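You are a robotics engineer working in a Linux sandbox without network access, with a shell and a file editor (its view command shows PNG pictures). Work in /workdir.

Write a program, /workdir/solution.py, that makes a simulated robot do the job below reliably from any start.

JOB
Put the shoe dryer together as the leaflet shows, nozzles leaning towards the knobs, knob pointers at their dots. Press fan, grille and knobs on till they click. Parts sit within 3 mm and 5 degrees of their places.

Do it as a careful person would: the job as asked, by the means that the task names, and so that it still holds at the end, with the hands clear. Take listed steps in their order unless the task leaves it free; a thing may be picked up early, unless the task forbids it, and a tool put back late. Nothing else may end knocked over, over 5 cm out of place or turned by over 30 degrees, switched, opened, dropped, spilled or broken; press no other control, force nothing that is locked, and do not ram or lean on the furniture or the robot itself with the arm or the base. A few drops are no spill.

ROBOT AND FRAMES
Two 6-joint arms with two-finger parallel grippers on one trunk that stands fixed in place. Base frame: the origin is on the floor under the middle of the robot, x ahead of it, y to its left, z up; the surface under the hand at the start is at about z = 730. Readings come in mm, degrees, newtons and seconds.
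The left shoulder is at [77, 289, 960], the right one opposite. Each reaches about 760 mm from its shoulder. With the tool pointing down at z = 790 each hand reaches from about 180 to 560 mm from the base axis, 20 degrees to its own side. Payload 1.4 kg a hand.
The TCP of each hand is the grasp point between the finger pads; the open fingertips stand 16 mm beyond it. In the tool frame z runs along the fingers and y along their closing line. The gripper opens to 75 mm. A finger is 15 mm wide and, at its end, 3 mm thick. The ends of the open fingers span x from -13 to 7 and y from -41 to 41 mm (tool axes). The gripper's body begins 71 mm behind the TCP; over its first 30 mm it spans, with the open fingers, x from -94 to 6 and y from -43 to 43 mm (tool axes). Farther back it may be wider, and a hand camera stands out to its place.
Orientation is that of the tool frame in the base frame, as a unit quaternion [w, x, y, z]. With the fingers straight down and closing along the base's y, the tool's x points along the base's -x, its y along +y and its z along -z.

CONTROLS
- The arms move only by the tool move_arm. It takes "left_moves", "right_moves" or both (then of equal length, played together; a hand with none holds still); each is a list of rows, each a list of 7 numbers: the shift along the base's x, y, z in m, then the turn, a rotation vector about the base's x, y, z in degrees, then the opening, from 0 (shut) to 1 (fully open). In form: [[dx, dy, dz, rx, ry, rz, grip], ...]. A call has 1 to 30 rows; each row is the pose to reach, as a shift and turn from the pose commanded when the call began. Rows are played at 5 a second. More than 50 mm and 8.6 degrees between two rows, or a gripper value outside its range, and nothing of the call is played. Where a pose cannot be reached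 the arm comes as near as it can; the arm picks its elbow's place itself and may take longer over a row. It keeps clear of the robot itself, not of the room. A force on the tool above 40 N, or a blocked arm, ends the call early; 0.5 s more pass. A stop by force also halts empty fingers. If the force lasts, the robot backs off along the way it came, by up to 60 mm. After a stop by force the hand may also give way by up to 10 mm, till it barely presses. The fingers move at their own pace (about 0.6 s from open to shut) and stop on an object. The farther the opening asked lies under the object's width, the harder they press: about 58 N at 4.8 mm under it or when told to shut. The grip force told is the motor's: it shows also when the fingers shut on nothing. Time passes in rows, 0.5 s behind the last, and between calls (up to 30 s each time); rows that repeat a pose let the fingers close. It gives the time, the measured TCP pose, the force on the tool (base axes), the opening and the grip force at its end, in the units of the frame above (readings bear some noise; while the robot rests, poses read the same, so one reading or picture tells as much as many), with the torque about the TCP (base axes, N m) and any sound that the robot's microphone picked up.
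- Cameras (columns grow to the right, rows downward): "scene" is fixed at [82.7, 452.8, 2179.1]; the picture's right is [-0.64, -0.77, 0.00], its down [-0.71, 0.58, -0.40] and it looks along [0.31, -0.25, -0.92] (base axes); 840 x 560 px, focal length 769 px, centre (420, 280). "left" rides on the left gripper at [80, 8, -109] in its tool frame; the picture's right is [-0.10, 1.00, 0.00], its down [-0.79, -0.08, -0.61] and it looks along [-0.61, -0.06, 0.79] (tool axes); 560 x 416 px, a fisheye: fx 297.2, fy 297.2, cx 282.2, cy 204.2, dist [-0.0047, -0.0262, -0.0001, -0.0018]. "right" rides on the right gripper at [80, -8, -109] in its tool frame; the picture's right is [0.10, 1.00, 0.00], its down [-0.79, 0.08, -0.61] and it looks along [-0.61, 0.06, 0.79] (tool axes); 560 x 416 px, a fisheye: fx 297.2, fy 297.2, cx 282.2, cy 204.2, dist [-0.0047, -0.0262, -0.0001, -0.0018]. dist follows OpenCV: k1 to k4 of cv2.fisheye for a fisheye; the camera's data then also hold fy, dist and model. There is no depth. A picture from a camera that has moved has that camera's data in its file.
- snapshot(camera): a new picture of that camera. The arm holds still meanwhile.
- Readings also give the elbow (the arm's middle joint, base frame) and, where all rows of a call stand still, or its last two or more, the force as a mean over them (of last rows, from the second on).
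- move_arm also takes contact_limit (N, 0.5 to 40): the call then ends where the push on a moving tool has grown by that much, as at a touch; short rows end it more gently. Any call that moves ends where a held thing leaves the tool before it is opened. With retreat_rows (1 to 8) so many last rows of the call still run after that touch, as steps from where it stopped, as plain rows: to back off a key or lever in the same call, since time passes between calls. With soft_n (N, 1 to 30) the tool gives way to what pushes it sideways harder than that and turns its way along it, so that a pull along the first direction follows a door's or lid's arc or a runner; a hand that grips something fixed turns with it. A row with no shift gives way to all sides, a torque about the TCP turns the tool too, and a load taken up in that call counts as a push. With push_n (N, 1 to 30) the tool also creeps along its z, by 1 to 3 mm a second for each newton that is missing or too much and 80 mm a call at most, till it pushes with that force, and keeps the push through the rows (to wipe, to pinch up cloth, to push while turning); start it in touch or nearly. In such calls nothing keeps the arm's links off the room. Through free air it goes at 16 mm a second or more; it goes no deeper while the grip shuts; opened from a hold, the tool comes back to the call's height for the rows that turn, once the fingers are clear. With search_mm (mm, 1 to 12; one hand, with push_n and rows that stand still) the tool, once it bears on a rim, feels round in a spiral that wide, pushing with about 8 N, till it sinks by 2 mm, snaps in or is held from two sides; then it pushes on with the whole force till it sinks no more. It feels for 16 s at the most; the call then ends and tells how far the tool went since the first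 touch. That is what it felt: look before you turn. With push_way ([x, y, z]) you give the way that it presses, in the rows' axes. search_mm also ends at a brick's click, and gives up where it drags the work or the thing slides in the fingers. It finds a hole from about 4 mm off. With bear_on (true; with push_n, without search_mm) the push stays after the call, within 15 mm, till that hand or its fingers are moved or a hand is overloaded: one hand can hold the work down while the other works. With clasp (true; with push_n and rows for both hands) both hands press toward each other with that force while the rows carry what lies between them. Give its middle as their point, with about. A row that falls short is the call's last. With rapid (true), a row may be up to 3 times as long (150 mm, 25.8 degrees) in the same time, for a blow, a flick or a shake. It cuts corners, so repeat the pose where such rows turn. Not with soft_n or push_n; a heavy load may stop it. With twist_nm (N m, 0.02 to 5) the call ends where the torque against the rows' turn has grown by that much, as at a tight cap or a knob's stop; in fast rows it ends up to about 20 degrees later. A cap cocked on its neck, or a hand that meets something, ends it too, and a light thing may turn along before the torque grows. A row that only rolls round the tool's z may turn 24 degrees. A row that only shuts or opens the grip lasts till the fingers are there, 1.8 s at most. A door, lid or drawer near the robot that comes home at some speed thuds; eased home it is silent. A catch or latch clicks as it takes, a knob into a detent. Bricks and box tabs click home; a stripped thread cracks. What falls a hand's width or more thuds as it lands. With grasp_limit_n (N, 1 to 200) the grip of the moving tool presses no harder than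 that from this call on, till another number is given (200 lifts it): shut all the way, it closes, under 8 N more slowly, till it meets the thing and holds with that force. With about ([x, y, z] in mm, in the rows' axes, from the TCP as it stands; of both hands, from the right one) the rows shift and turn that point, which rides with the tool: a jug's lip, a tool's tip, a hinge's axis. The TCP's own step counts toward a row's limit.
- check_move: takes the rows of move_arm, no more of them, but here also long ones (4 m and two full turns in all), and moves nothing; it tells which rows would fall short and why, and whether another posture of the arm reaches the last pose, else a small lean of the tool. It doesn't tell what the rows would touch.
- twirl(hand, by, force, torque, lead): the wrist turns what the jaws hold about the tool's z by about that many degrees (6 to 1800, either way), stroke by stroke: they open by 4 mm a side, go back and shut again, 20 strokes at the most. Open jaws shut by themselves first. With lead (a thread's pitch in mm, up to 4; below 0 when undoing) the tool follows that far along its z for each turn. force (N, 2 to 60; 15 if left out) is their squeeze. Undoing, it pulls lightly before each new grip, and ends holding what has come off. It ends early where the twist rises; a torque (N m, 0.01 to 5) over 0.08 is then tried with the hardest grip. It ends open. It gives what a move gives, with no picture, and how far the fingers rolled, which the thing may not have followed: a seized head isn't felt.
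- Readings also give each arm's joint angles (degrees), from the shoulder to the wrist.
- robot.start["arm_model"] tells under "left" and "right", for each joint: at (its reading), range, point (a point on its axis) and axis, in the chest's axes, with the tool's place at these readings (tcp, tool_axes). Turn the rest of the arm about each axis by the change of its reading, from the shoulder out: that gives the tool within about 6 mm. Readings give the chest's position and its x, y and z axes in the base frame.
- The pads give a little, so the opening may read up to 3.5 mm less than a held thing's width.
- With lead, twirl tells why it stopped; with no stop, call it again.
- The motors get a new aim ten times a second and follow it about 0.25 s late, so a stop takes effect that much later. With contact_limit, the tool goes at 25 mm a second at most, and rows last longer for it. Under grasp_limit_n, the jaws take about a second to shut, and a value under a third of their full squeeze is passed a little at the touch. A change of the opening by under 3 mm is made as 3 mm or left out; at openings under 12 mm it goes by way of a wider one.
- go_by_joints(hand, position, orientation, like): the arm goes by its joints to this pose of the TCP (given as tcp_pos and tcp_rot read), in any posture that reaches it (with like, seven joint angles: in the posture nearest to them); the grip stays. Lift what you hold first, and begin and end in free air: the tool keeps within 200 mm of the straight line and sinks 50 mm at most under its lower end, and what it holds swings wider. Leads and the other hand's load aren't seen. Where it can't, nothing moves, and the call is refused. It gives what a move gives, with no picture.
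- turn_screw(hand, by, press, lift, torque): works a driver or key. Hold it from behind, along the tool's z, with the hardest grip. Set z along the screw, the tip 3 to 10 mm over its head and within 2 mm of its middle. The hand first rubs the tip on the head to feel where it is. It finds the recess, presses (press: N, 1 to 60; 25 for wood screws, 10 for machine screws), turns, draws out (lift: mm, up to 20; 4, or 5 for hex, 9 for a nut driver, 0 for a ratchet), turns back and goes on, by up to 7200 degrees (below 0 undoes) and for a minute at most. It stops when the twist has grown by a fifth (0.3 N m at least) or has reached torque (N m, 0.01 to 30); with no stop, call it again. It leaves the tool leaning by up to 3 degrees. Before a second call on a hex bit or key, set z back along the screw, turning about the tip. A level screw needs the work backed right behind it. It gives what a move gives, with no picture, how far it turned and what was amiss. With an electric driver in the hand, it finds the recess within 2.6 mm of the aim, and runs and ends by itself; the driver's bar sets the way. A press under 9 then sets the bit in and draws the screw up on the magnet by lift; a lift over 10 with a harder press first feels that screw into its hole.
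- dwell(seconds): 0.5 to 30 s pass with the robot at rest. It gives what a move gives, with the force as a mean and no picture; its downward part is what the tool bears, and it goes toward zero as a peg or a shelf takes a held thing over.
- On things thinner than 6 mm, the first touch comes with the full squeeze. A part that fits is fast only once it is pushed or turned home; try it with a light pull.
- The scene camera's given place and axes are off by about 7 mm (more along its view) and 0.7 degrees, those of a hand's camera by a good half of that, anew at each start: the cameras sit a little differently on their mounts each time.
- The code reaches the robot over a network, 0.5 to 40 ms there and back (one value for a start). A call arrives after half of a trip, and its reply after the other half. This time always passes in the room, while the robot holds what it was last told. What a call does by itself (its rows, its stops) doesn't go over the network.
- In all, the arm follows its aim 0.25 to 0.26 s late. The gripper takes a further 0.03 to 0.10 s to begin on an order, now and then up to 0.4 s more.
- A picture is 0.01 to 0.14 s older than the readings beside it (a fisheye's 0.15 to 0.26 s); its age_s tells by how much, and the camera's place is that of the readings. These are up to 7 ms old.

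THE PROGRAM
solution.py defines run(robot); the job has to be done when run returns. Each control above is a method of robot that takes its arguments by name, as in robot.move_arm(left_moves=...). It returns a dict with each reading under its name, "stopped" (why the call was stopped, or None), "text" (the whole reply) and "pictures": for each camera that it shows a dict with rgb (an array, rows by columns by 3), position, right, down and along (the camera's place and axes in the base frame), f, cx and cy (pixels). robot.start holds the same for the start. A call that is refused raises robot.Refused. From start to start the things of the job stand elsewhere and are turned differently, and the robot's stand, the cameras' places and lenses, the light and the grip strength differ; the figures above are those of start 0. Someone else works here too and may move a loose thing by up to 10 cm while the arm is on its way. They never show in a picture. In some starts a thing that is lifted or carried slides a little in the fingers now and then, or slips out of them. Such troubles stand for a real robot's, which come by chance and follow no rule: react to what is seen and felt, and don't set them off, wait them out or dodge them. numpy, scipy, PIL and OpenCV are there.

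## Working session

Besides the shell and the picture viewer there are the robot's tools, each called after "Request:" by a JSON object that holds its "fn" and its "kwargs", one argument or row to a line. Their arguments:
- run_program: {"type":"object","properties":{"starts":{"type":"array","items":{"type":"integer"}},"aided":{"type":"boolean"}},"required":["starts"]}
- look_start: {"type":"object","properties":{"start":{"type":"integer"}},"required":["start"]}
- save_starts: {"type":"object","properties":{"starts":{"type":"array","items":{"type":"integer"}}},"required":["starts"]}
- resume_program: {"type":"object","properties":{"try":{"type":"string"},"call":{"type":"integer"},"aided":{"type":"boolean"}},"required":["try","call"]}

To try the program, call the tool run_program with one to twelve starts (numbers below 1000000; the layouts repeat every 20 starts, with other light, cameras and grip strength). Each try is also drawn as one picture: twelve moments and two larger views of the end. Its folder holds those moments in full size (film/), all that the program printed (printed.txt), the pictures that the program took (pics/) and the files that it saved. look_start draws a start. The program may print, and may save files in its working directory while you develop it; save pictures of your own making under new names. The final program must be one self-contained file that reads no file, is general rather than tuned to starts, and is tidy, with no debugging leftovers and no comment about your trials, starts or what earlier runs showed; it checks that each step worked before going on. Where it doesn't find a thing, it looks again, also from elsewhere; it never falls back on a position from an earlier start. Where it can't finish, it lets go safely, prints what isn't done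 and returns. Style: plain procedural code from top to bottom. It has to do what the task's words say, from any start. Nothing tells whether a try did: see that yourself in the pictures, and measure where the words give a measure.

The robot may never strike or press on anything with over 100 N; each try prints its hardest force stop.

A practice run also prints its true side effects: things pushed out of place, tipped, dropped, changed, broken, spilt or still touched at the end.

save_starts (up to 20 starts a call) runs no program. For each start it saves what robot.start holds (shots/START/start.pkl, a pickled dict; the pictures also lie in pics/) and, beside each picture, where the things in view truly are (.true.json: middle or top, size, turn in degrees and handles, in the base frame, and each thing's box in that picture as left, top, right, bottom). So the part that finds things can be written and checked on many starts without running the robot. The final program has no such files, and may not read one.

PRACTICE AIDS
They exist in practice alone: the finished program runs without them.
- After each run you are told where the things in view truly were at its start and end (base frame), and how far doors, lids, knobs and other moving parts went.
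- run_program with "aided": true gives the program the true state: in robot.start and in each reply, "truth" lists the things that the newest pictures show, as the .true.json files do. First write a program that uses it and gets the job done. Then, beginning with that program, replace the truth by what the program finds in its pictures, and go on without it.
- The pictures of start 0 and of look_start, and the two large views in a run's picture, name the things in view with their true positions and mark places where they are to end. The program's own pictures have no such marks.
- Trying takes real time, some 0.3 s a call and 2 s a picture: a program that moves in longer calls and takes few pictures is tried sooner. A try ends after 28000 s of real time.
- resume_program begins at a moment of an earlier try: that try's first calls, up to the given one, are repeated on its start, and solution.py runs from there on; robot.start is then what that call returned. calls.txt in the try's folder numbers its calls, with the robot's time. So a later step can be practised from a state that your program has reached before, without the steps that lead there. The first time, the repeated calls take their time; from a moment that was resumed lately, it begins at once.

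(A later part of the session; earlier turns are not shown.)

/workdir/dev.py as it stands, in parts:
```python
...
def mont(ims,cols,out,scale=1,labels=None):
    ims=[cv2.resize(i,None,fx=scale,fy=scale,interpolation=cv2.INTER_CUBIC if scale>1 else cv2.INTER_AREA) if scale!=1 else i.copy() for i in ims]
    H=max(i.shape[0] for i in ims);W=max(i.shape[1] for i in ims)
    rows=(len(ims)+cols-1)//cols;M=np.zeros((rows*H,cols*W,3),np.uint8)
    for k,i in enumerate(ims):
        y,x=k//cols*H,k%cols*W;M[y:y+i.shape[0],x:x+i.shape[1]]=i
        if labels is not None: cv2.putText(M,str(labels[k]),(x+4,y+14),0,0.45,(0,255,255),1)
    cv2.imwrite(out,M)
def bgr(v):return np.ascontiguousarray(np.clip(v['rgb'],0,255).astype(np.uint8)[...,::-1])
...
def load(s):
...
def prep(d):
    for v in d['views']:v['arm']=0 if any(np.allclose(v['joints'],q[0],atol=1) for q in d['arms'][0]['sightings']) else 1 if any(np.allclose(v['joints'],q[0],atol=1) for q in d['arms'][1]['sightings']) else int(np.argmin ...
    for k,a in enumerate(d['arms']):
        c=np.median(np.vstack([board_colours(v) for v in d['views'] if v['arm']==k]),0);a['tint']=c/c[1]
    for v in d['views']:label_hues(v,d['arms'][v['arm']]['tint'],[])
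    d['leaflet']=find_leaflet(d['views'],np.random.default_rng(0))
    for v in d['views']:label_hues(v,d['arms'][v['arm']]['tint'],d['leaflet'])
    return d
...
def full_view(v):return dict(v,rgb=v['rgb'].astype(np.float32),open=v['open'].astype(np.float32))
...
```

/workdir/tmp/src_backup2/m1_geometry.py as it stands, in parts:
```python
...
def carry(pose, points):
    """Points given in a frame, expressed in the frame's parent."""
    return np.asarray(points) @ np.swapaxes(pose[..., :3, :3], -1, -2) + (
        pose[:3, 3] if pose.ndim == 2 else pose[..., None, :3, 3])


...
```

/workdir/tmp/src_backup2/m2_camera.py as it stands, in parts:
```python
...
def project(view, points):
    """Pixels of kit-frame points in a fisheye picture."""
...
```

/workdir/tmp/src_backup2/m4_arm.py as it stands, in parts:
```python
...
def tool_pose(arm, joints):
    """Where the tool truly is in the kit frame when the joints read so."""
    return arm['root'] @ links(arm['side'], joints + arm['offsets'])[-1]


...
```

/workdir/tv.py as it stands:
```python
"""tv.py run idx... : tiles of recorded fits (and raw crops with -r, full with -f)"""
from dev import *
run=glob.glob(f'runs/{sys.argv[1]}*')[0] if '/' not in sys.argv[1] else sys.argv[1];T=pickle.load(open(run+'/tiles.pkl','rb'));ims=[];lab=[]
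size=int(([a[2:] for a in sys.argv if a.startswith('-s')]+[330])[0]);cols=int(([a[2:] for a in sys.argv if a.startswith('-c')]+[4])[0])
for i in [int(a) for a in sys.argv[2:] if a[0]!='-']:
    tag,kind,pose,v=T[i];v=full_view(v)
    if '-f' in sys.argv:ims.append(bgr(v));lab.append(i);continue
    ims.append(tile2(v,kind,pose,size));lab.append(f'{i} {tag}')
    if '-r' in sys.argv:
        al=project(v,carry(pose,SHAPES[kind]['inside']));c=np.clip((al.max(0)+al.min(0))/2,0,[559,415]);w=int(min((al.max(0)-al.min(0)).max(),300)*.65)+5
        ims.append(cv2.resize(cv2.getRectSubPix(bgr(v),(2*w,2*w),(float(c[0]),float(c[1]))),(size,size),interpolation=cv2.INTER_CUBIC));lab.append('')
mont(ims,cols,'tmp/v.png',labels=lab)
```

View /workdir/tmp/v.png

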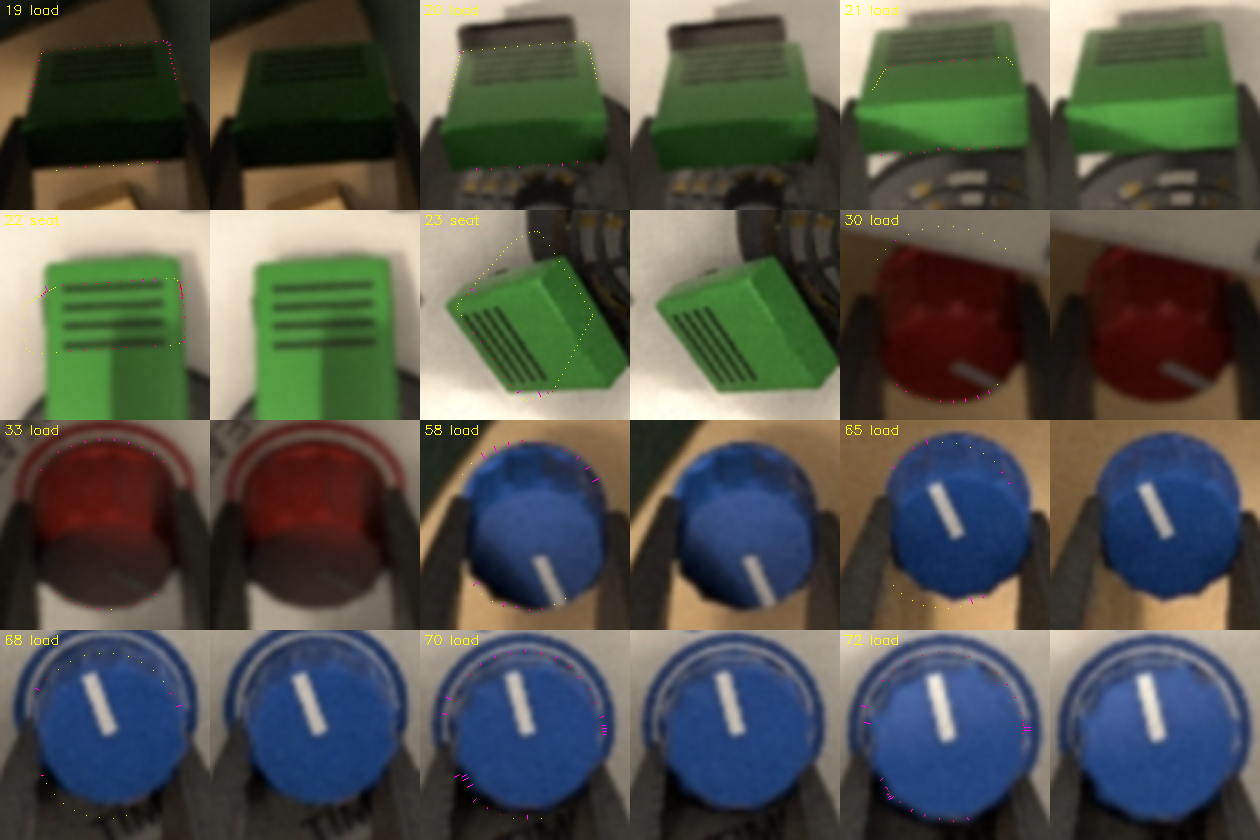

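```bash
cd /workdir; grep -E "^(MOVE nozzle|NOT|MISS|STOP|NO |LOST|seat nozzle)" runs/021_start25/notes.txt | cut -c1-140 | tail -n +32 | awk 'NR%2==0' | head -24; echo; grep -E "^(MOVE|NOT|MISS|STOP|NO |LOST|seat|early|pointer|closer|found)" runs/021_start26/notes.txt | cut -c1-135 | grep -v ^found; for r in 25 26; do awk '/^MOVE/{printf "\n%s %s %s: ",$2,$3,$4} /^  stroke/{n++} /^landed/{printf "L"} /^(seat|NOT)/{if(n)printf "%d ",n;n=0}' runs/021_start$r/notes.txt | grep L | tr '\n' ';'; echo; done
```

```text
MOVE nozzle left [-70.7 215.0 -10.7] 1.00 to [49.0 98.0 127.0] 1.00 skew 0.00 slant 26.00 1 1355 1496.25
MOVE nozzle right [-14.4 -339.9 -8.7] 1.00 to [49.0 -98.0 127.0] 1.00 skew 0.00 slant 31.00 1 1383 1519.33
MOVE nozzle left [88.2 344.0 -8.1] 1.00 to [-49.0 98.0 67.0] 1.00 skew 0.00 slant 30.00 1 1417 1548.34
MOVE nozzle left [87.6 344.0 -8.2] 1.00 to [-6.0 345.0 -56.0] 1.00 skew 0.00 slant 1.00 2 1432 1564.42
MISSED nozzle 
MOVE nozzle left [1.2 345.3 -8.6] 1.00 to [-6.0 345.0 -56.0] 1.00 skew 0.00 slant 1.00 2 1513 1640.10
MOVE nozzle left [2.2 345.0 -8.4] 1.00 to [-6.0 345.0 -56.0] 1.00 skew 0.00 slant 1.00 2 1579 1702.11
MOVE nozzle left [1.6 345.3 -8.4] 1.00 to [-6.0 345.0 -56.0] 1.00 skew 0.00 slant 1.00 2 1644 1764.53
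MOVE nozzle left [3.0 344.4 -8.7] 1.00 to [-6.0 345.0 -56.0] 1.00 skew 0.00 slant 1.00 2 1712 1829.94
MOVE nozzle left [3.3 344.1 -8.7] 1.00 to [-6.0 345.0 -56.0] 1.00 skew 0.00 slant 1.00 2 1780 1897.37
MOVE nozzle left [2.7 345.5 -8.1] 1.00 to [-6.0 345.0 -56.0] 1.00 skew 0.00 slant 1.00 2 1849 1962.59
MOVE nozzle left [2.0 344.0 -8.6] 1.00 to [-6.0 345.0 -56.0] 1.00 skew 0.00 slant 1.00 2 1914 2025.37
MOVE nozzle left [2.3 345.3 -8.3] 1.00 to [-6.0 345.0 -56.0] 1.00 skew 0.00 slant 1.00 2 1980 2093.29
MOVE nozzle left [1.6 344.2 -8.5] 1.00 to [-6.0 345.0 -56.0] 1.00 skew 0.00 slant 1.00 2 2011 2126.99
MOVE nozzle left [3.1 344.0 -8.3] 1.00 to [-6.0 345.0 -56.0] 1.00 skew 0.00 slant 1.00 2 2077 2189.46
MOVE nozzle left [3.0 345.1 -7.9] 1.00 to [-6.0 345.0 -56.0] 1.00 skew 0.00 slant 1.00 2 2142 2248.40
MOVE nozzle left [1.5 344.9 -8.2] 1.00 to [-6.0 345.0 -56.0] 1.00 skew 0.00 slant 1.00 2 2202 2303.71
MOVE nozzle left [1.9 344.7 -8.4] 1.00 to [-6.0 345.0 -56.0] 1.00 skew 0.00 slant 1.00 2 2267 2363.71

MOVE fan wheel right [-120.0 -199.3 -49.2] 1.00 to [21.0 0.0 -38.5] 1.00 skew 0.00 slant 25.00 1 79 90.58
seat fan wheel [-0.5 -0.3 -0.1 0.0 -0.8 0.0] 0.58 [6.8 5.7 2.3 0.6] #4
MOVE dust filter right [-145.5 -374.0 -54.1] 1.00 to [21.0 -0.0 -10.0] 1.00 skew 0.00 slant 25.00 1 108 120.70
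seat dust filter [-0.2 -0.3 -0.1 0.3 -1.1 -0.3] 0.70 [8.3 7.8 7.1] #9
MOVE grille right [-155.5 189.0 -49.9] 1.00 to [21.0 -0.0 -5.8] 1.00 skew 0.00 slant 25.00 1 131 138.53
seat grille [1.1 0.4 -1.2 1.3 -1.5 0.1] 0.56 [7.9 7.2] #14
MOVE cartridge left [-170.4 384.1 -37.0] 1.00 to [17.0 58.0 -28.0] 1.00 skew 0.00 slant 25.00 1 175 179.65
seat cartridge [-0.2 0.2 -0.3 -0.2 -0.1 0.1] 0.57 [7.0 6.5 2.8 3.0 2.4 2.4 2.2 3.2] #19
MOVE cartridge left [-69.9 212.8 -36.7] 1.00 to [17.0 -58.0 -28.0] 1.00 skew 0.00 slant 45.00 1 207 208.11
seat cartridge [-0.2 -0.0 -0.7 0.1 -0.1 0.1] 0.54 [6.5 4.6 1.8 1.3 1.3 0.5 0.6 0.9] #24
MOVE heat knob left [-191.8 65.4 -49.7] 1.00 to [-57.0 32.0 0.5] 1.00 skew 0.00 slant 10.00 1 237 232.23
pointer heat knob -0.11 True
seat heat knob [0.0 0.0 0.6 -0.7 1.1 -0.0] 0.50 [5.8 5.5 7.1] #30
MOVE timer knob right [-162.5 -126.4 -50.1] 1.00 to [-57.0 -32.0 0.5] 1.00 skew 0.00 slant 10.00 1 272 262.15
pointer timer knob -0.37 True
seat timer knob [-0.1 0.1 -0.8 -0.2 0.3 0.0] 0.36 [6.2 5.6 5.7] #36
MOVE long duct left [78.9 269.4 -6.1] 1.00 to [49.0 98.0 -18.0] 1.00 skew 0.00 slant 30.00 1 309 297.06
seat long duct [2.3 -0.1 0.0 0.0 -1.4 0.4] 0.62 [7.0 6.6 4.1 3.4 3.2] #41
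MOVE long duct left [80.9 473.8 -51.7] 0.00 to [-56.9 234.4 -40.1] 0.00 skew 15.00 slant 90.00 2 332 319.54
closer long duct [-2.0 -4.7 -0.3 1.0 0.8 -0.3] 0.88 3 #46
MOVE long duct right [-90.7 191.1 -40.5] -0.00 to [49.0 -98.0 -18.0] 1.00 skew 0.00 slant 45.00 1 365 347.87
seat long duct [0.1 -0.2 -0.3 -0.3 -0.1 -0.2] 0.05 [-0.8 -1.2 -1.5 -1.6 -1.5] #53
seat long duct [0.4 -1.3 -3.6 -0.7 -0.2 0.2] 0.05 [-0.9 -1.8 -1.7 -2.1 -1.9] #54
seat long duct [3.4 -3.0 0.9 -1.9 -2.4 -0.9] 0.05 [-1.1 -1.4 -1.6 -1.9 -2.0] #55
closer long duct [-9.6 3.8 102.2 6.4 175.9 -7.8] -0.12 7 #56
closer long duct [0.9 -1.2 -2.3 -0.5 -1.4 -0.9] -0.14 9 #57
MOVE long duct right [40.8 -165.0 -10.3] 0.79 to [49.0 -98.0 -18.0] 1.00 skew 0.00 slant 30.00 1 473 467.46
seat long duct [2.4 -0.2 -0.3 -0.1 -1.2 -0.2] 0.55 [6.6 6.2 3.1 2.7 2.4] #62
MOVE long duct left [-177.8 282.5 -7.8] 1.00 to [-49.0 98.0 -18.0] 1.00 skew 0.00 slant 15.00 1 512 501.23
seat long duct [3.1 0.2 0.3 0.1 -1.9 0.1] 0.56 [5.8 5.5 3.6 3.2 2.7] #67
MOVE long duct left [-113.7 388.9 -7.7] 1.00 to [-49.0 -98.0 -18.0] 1.00 skew 0.00 slant 45.00 1 543 525.26
seat long duct [1.0 0.6 -0.3 0.0 0.4 0.2] 0.73 [8.5 5.9 6.0 5.2 4.9] #72
MOVE short duct left [160.3 43.6 -28.0] 1.00 to [49.0 98.0 67.0] 1.00 skew 15.00 slant 55.00 1 569 550.51
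seat short duct [1.5 -0.8 -0.1 -0.0 -0.6 0.6] 0.67 [8.3 4.3 4.8 4.9 3.4] #77
MOVE short duct left [142.6 206.2 -28.4] 1.00 to [-105.0 195.0 -58.0] 1.00 skew 0.00 slant 35.00 2 594 581.45
closer short duct [-1.9 2.9 -0.4 0.2 -0.9 179.9] 0.75 3 #82
MOVE short duct right [-106.4 197.3 -17.8] 1.00 to [49.0 -98.0 67.0] 1.00 skew 0.00 slant 35.00 1 623 612.10
seat short duct [-0.1 0.0 -0.9 -0.2 0.6 -0.2] 0.58 [7.3 6.4 4.5 3.9 4.1] #87
MOVE nozzle right [167.8 -215.6 -21.8] 1.00 to [49.0 98.0 127.0] 1.00 skew 0.00 slant 58.30 1 654 641.48
seat nozzle [-0.3 0.5 1.0 2.5 0.4 -2.5] 0.40 [6.0 5.6 4.5 1.1 1.2] #94
MOVE nozzle right [32.0 -371.8 -10.9] 1.00 to [49.0 -98.0 127.0] 1.00 skew 0.00 slant 36.00 1 707 694.30
seat nozzle [-2.3 -1.0 -1.0 -0.3 2.8 -0.2] 0.39 [5.3 4.7 4.8 2.1 1.0] #101
MOVE nozzle right [149.5 -331.9 -21.8] 1.00 to [-49.0 98.0 67.0] 1.00 skew 0.00 slant 49.94 1 761 751.43
seat nozzle [-0.7 0.9 0.3 1.2 0.8 -0.2] 0.40 [5.9 5.3 4.3 1.0 0.1] #106
MOVE nozzle right [-19.1 -267.8 -11.0] 1.00 to [-49.0 -98.0 67.0] 1.00 skew 0.00 slant 21.00 1 801 786.13
seat nozzle [-2.0 0.3 0.5 -0.2 1.5 -0.1] 0.39 [5.1 4.6 3.9 1.7 0.3] #111
fan wheel left: L1 ;dust filter right: L9 ;grille left [-174.2: L;cartridge left [-184.6: L9 ;cartridge left [39.3: L4 ;heat knob left: L4 L1 ;heat knob right: L;timer knob right: L5 ;timer knob left: L;long duct left: L1 ;long duct right: L1 ;long duct left: LL31 ;long duct left: L3 ;short duct left: L1 ;short duct left: L1 ;nozzle left [-146.9: L;nozzle left [-70.7: L2 ;nozzle right [-14.4: L4 ;nozzle left [87.6: L;nozzle left [2.2: L;nozzle left [1.2: L;nozzle left [1.7: L;nozzle left [2.2: L;nozzle left [3.1: L;nozzle left [1.6: L;nozzle left [1.3: L;nozzle left [3.0: L;nozzle left [2.7: L;nozzle left [3.3: L;nozzle left [2.0: L;nozzle left [2.7: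 L;nozzle left [1.8: L;nozzle left [2.0: L;nozzle left [2.9: L;nozzle left [2.3: L;nozzle left [1.6: L;nozzle left [1.5: L;nozzle left [3.1: L;nozzle left [1.7: L;nozzle left [3.0: L;nozzle left [3.0: L;nozzle left [1.5: L;nozzle left [3.1: L;nozzle left [1.9: L;
fan wheel right: L;dust filter right: L1 ;grille right [-155.5: L8 ;cartridge left [-170.4: L4 ;cartridge left [-69.9: L2 ;heat knob left: L;timer knob right: L;long duct left: L1 ;long duct right: LL27 ;long duct right: L7 ;long duct left: L1 ;long duct left: L1 ;short duct left: L1 ;short duct right: L2 ;nozzle right [167.8: LL11 ;nozzle right [32.0: LL11 ;nozzle right [149.5: L9 ;nozzle right [-19.1: L1 ;
```

```bash
cd /workdir; awk '/MOVE long duct right \[-90.7/{n=1} /^seat/{if(n)exit} n' runs/021_start26/notes.txt | cut -c1-150 | awk '!/stroke/ || NR%3==0'; awk '/MOVE nozzle right \[167/{n=1} /^seat/{if(n)exit} n' runs/021_start26/notes.txt | cut -c1-150| awk '!/stroke/ || NR%3==0';  awk '/MOVE nozzle left \[87.6/{n=1} /MISSED/{if(n)exit} n' runs/021_start25/notes.txt | cut -c1-150| head -20; grep -B8 "MOVE nozzle left \[87.6" runs/021_start25/notes.txt | cut -c1-150; python3 tv.py runs/021_start26 48 49 50 51 52 53 89 90 91 -r -s210 -c6
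```

```text
MOVE long duct right [-90.7 191.1 -40.5] -0.00 to [49.0 -98.0 -18.0] 1.00 skew 0.00 slant 45.00 1 365 347.87
check long duct [0.8 0.1 0.1 -0.8 -0.3 -0.1] 0.46 0.64 #47
shut long duct 27.10 27.60 [2.8 -0.2 0.4] [-0.3 -0.2 0.1]
load long duct [-0.6 -0.0 -1.0 -0.0 -0.0 -0.1] 0.26 0.35 slip 0.44 [2.1 -0.8 1.5 -0.4 2.2 -0.8] True #48
load long duct [-0.1 -0.0 -0.3 -0.0 -0.1 -0.0] 0.22 0.20 slip 0.38 [22.1 0.0 16.4 0.0 21.6 -0.5] True #49
load long duct [-0.0 0.2 0.2 0.0 -0.0 0.1] 0.19 0.33 slip 0.48 [15.6 -1.5 -0.5 0.3 4.6 0.2] True #50
landed long duct [0.6 -1.4 5.5 0.1 -0.2 0.0] [2.7 -0.4 7.9]
loaded long duct [0.4 0.3 6.2 0.3 -0.3 -0.0]
  stroke 0 -5.14 [0.9 2.7 0.3 0.4] [-1.2 -0.9 7.1] 1.20 [0.0 0.0]
  stroke 3 -4.70 [1.9 -1.5 0.2 0.0] [-3.5 1.4 6.6] 1.21 [-0.6 -0.6]
  stroke 6 -4.96 [0.3 -1.3 0.6 -0.9] [2.8 0.7 5.5] 1.41 [-1.3 -1.0]
  stroke 9 -5.48 [-2.7 7.9 0.8 -0.3] [-2.9 -0.5 5.5] 1.28 [-1.8 -1.7]
load long duct [0.1 -0.7 -0.0 0.2 0.1 0.0] 0.35 0.44 slip 0.48 [2.3 1.0 2.7 0.2 1.0 0.7] True #51
load long duct [-0.4 0.1 0.0 -0.2 -0.2 -0.2] 0.43 0.50 slip 0.55 [2.1 0.4 2.4 -0.4 0.4 -0.2] True #52
landed long duct [1.1 -2.1 4.5 -0.3 -0.4 -0.1] [-1.1 0.0 8.4]
loaded long duct [1.1 -0.2 5.7 -0.1 -0.5 -0.1]
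  stroke 1 -5.29 [2.7 -1.9 -0.1 -0.3] [2.7 1.6 10.5] 1.21 [-0.5 -0.0]
  stroke 4 -5.24 [0.9 -1.5 0.1 -1.2] [1.6 -0.5 8.0] 1.44 [-1.7 0.2]
  stroke 7 -5.66 [2.1 3.1 0.5 -1.1] [-2.9 -1.4 4.3] 1.52 [-4.8 -0.5]
  stroke 10 -4.95 [5.4 -0.8 0.3 -0.9] [-4.8 1.1 6.7] 1.71 [-5.0 -1.1]
  stroke 13 -4.59 [0.3 -2.2 0.4 -1.5] [-3.8 2.2 6.1] 1.97 [-5.0 -0.8]
  stroke 16 37.28 [-8.2 -31.9 -5.2 1.7] [-6.1 -4.8 1.9] 1.92 [-5.0 -1.6]
MOVE nozzle right [167.8 -215.6 -21.8] 1.00 to [49.0 98.0 127.0] 1.00 skew 0.00 slant 58.30 1 654 641.48
check nozzle [0.9 -1.2 1.2 -0.2 -0.3 -0.6] 0.37 0.51 #88
shut nozzle 22.30 17.62 [-0.0 -1.2 -0.1] [0.2 0.0 0.0]
load nozzle [0.1 0.1 0.1 -0.0 -0.0 0.1] 0.11 0.16 slip 0.37 [-3.7 -1.4 6.6 0.4 -1.2 -0.2] False #89
load nozzle [0.5 -1.3 0.1 0.2 0.1 -0.2] 0.25 0.39 slip 0.48 [1.7 -1.1 2.0 0.2 7.3 0.3] True #90
load nozzle [0.4 -0.3 -0.5 -0.1 0.3 0.1] 0.24 0.39 slip 0.47 [1.5 -0.1 1.1 0.1 6.2 0.5] True #91
landed nozzle [1.9 -1.6 0.4 -0.1 -0.4 -0.1] [1.1 0.4 5.7]
loaded nozzle [1.8 -1.2 0.7 -0.0 -0.4 -0.1]
  stroke 0 -0.02 [0.7 3.3 -0.3 0.0] [-2.0 -2.0 2.8] 1.20 [0.0 0.0]
  stroke 3 0.13 [4.1 -3.5 -0.8 -0.1] [-1.7 0.2 4.3] 0.59 [-0.8 1.7]
  stroke 6 0.15 [-2.4 -1.5 -0.4 -0.4] [2.0 0.8 3.8] 0.51 [-1.2 2.2]
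  stroke 9 -0.12 [-1.6 4.5 -0.5 0.1] [2.8 0.9 6.0] 0.54 [-0.7 2.3]
load nozzle [0.6 -0.3 -0.4 -0.1 0.3 0.0] 0.28 0.44 slip 0.49 [1.1 -0.1 -0.2 -0.3 3.1 0.1] True #92
load nozzle [0.1 -0.1 -0.5 -0.1 0.1 -0.1] 0.30 0.45 slip 0.49 [2.3 -0.3 -1.0 0.2 9.4 0.3] True #93
landed nozzle [-6.9 -5.3 -12.7 -1.2 2.0 -0.2] [0.6 -0.2 2.2]
MOVE nozzle left [87.6 344.0 -8.2] 1.00 to [-6.0 345.0 -56.0] 1.00 skew 0.00 slant 1.00 2 1432 1564.42
check nozzle [-0.2 -0.0 0.1 -0.4 0.5 -0.4] 0.64 0.77 #197
shut nozzle 39.30 41.12 [-0.3 0.1 -0.1] [-0.8 -0.6 0.2]
load nozzle [-0.2 0.5 0.3 0.1 0.0 0.0] 0.38 0.49 slip 0.62 [-8.8 0.0 10.2 0.4 -11.2 0.2] True #198
load nozzle [-0.4 0.0 0.2 0.0 -0.1 0.1] 0.40 0.52 slip 0.62 [-8.3 -0.7 8.8 0.6 -10.8 0.2] True #199
load nozzle [-0.2 -0.2 0.4 0.1 0.0 0.0] 0.44 0.55 slip 0.61 [-6.7 -0.7 8.1 0.6 -8.6 0.1] True #200
landed nozzle [0.2 -1.2 -8.4 -0.1 0.3 -0.3] [-0.8 0.5 0.5]
  stroke 0 18.06 [0.3 -1.1 -0.1 0.3] [0.3 0.4 4.7] 1.20 [0.0 0.0]
closer nozzle [1.1 0.1 0.9 0.3 -0.8 -0.4] 0.82 3 #201
plan nozzle 2.10 [3.3 2.1]
MOVE nozzle left [3.0 344.6 -8.6] 1.00 to [-49.0 98.0 67.0] 1.00 skew 0.00 slant 30.00 1 1464 1591.02
check nozzle [0.6 1.7 -0.3 1.6 0.0 -0.2] 0.56 0.66 #202
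shut nozzle 42.00 27.73 [-0.3 0.1 -0.0] [0.3 -1.2 1.5]
seat nozzle [-2.1 1.0 -1.4 -0.4 2.7 -0.5] 0.47 [6.3 5.4 3.7 2.9 0.5] #194
plan nozzle 2.04 [3.3 2.0]
MOVE nozzle left [88.2 344.0 -8.1] 1.00 to [-49.0 98.0 67.0] 1.00 skew 0.00 slant 30.00 1 1417 1548.34
check nozzle [0.1 0.0 -0.0 0.6 -0.5 0.8] 0.55 0.68 #195
shut nozzle 42.00 27.73 [-0.0 -1.0 -0.3] [0.5 -1.3 1.5]
MISSED nozzle 
closer nozzle [-0.3 1.1 -0.1 1.0 -0.1 1.1] 0.88 3 #196
plan nozzle 3.47 [3.3 4.7]
MOVE nozzle left [87.6 344.0 -8.2] 1.00 to [-6.0 345.0 -56.0] 1.00 skew 0.00 slant 1.00 2 1432 1564.42
```

View /workdir/tmp/v.png

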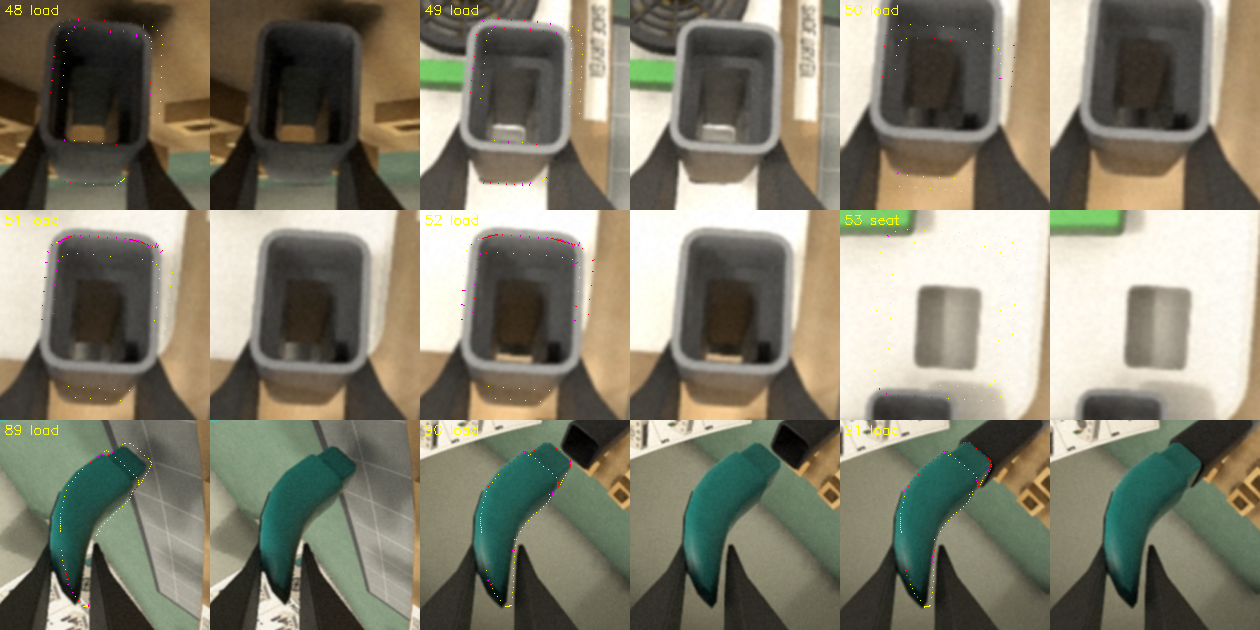

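```bash
cd /workdir; cat > t30.py <<'E'
from dev import *
ims=[];lab=[]
for run,idx in (('021_start25',(2,8,50,93)),('021_start26',(0,15,47,68))):
    T=pickle.load(open(f'runs/{run}/tiles.pkl','rb'));w=pickle.load(open(f'runs/{run}/world.pkl','rb'))
    for a in w['arms']:print(run,a['name'],a['calibration'][6:],a['mount'][:3,3],a['given mount'][:3,3])
    for i in idx:
        v=full_view(T[i][3]);arm=min(w['arms'],key=lambda a:norm(gap(tool_pose(a,v['joints'])@a['mount'],v['pose'])))
        tool=v['pose']@inv(arm['mount']);im=np.clip(bgr(v).astype(float)*1.6,0,255).astype(np.uint8);S=3
        c=project(v,carry(tool,[[0,0,0.]]))[0].round().astype(int);x0,y0=c[0]-80,c[1]-50
        t=cv2.resize(im[y0:y0+110,x0:x0+160],None,fx=S,fy=S,interpolation=cv2.INTER_CUBIC)
        P=np.array([[x,y,z] for x,z in ((5.9,16),(-5.7,16),(6.3,0),(7.2,-20)) for y in np.arange(-30,31,5.)])
        for p,u in zip(P,(project(v,carry(tool,P))-[x0,y0]+.5)*S-.5):cv2.circle(t,tuple(u.round().astype(int)),1+int(p[1]==0),(0,0,255) if p[0]>0 else (0,255,255),-1)
        ims.append(t);lab.append(f"{run[-2:]} {i} {arm['name']} {T[i][0]}")
mont(ims,3,'tmp/v.png',labels=lab)
E
python3 t30.py
```

```text
021_start25 left [ 0.21 -0.83  1.61 -0.88  0.54  0.88  2.36 -1.76  0.03  0.24  0.43  0.07] [  81.82    6.98 -109.35] [  79.46    8.74 -109.38]
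021_start25 right [ 0.35  0.24  0.07 -2.69  2.06  1.63  8.1  -1.86 -9.79  0.31 -0.11  0.06] [  87.73   -8.44 -117.91] [  79.63   -6.59 -108.12]
021_start26 left [ 0.35  1.04 -0.29  2.27  1.89 -0.39  7.59  0.27 -4.29 -0.11  0.15 -0.  ] [  87.98    7.54 -113.47] [  80.38    7.27 -109.18]
021_start26 right [-0.18  0.71 -0.26 -1.47 -0.02  2.1   1.75  3.7  -4.56 -0.23  0.04 -0.08] [  81.71   -5.63 -113.16] [  79.96   -9.33 -108.6 ]
```

View /workdir/tmp/v.png

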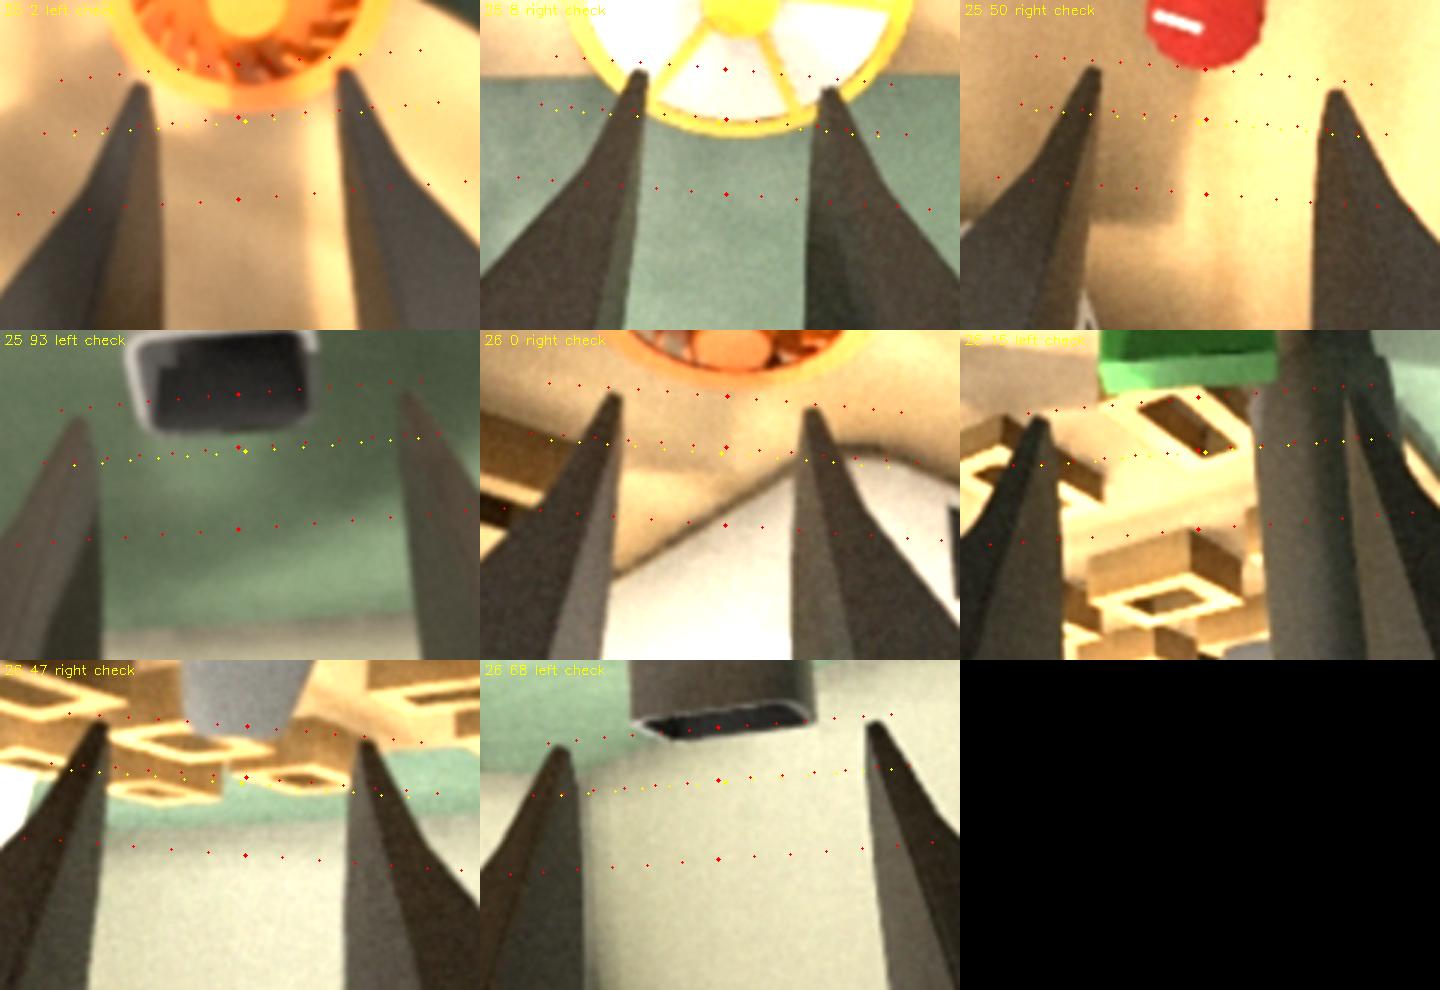

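```bash
cd /workdir; cat > t31.py <<'E'
from dev import *
D=[]
for s in range(20):
    d=prep(load(s));st=pickle.load(open(f'shots/{s}/start.pkl','rb'))
    for k,a in enumerate(d['arms']):
        V=[v for v in d['views'] if v['arm']==k];p=st['pictures'][a['name']]
        cam={x:V[0][x] for x in ('focal','centre','dist')}
        D.append(dict(s=s,name=a['name'],mount=a['mount'],given=a['given mount'],cal=a['calibration'],cam=cam,shut=np.mean([v['rgb'] for v in V],0).astype(np.float32),open=cv2.GaussianBlur(p['rgb'].astype(np.float32),(0,0),.6),w=st[a['name']+'_gripper_width'],f=p['f']))
pickle.dump(D,open('tmp/fingers.pkl','wb'))
C=np.array([x['cal'][12:] for x in D]);ray=np.array([-.61,0,.79]);print(C.mean(0),C.std(0),(C[:,:3]@ray).std(),(C[:,:3]@ray).mean())
print([round(x['f']-x['cam']['focal'][0],2) for x in D][:6])
E
python3 t31.py; cat > t32.py <<'E'
from dev import *
D=pickle.load(open('tmp/fingers.pkl','rb'));ims=[]
for x in D[2:4]+D[12:13]:
  for key,w in (('open',x['w']),('shut',0)):
    v=dict(x['cam'],pose=x['mount']);im=np.clip(x[key][...,::-1]*1.5,0,255).astype(np.uint8);S=4
    c=project(v,np.array([[5.,w/2,0]]))[0].round().astype(int);x0,y0=c[0]-50,c[1]-30
    t=cv2.resize(im[y0:y0+120,x0:x0+110],None,fx=S,fy=S,interpolation=cv2.INTER_CUBIC)
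    for col,xs,ys in (((0,0,255),FINGER_FRONT,FINGER_OUTER),((0,255,255),FINGER_BACK,FINGER_INNER),((0,255,0),FINGER_FRONT,FINGER_INNER)):
        z=np.arange(16,-45,-4.);P=np.c_[np.interp(-z,-FINGER_Z,xs),w/2+np.interp(-z,-FINGER_Z,ys),z]
        for u in (project(v,P)-[x0,y0]+.5)*S-.5:cv2.circle(t,tuple(u.round().astype(int)),1,col,-1)
    ims.append(t)
mont(ims[::2]+ims[1::2],3,'tmp/v.png')
E
python3 t32.py
```

```text
[-0.44 -0.35 -1.2  -0.07 -0.04  0.01] [3.87 2.21 3.66 0.28 0.21 0.07] 4.791459095395448 -0.6803344219686245
[np.float64(0.0), np.float64(0.0), np.float64(0.0), np.float64(0.0), np.float64(0.0), np.float64(0.0)]
```

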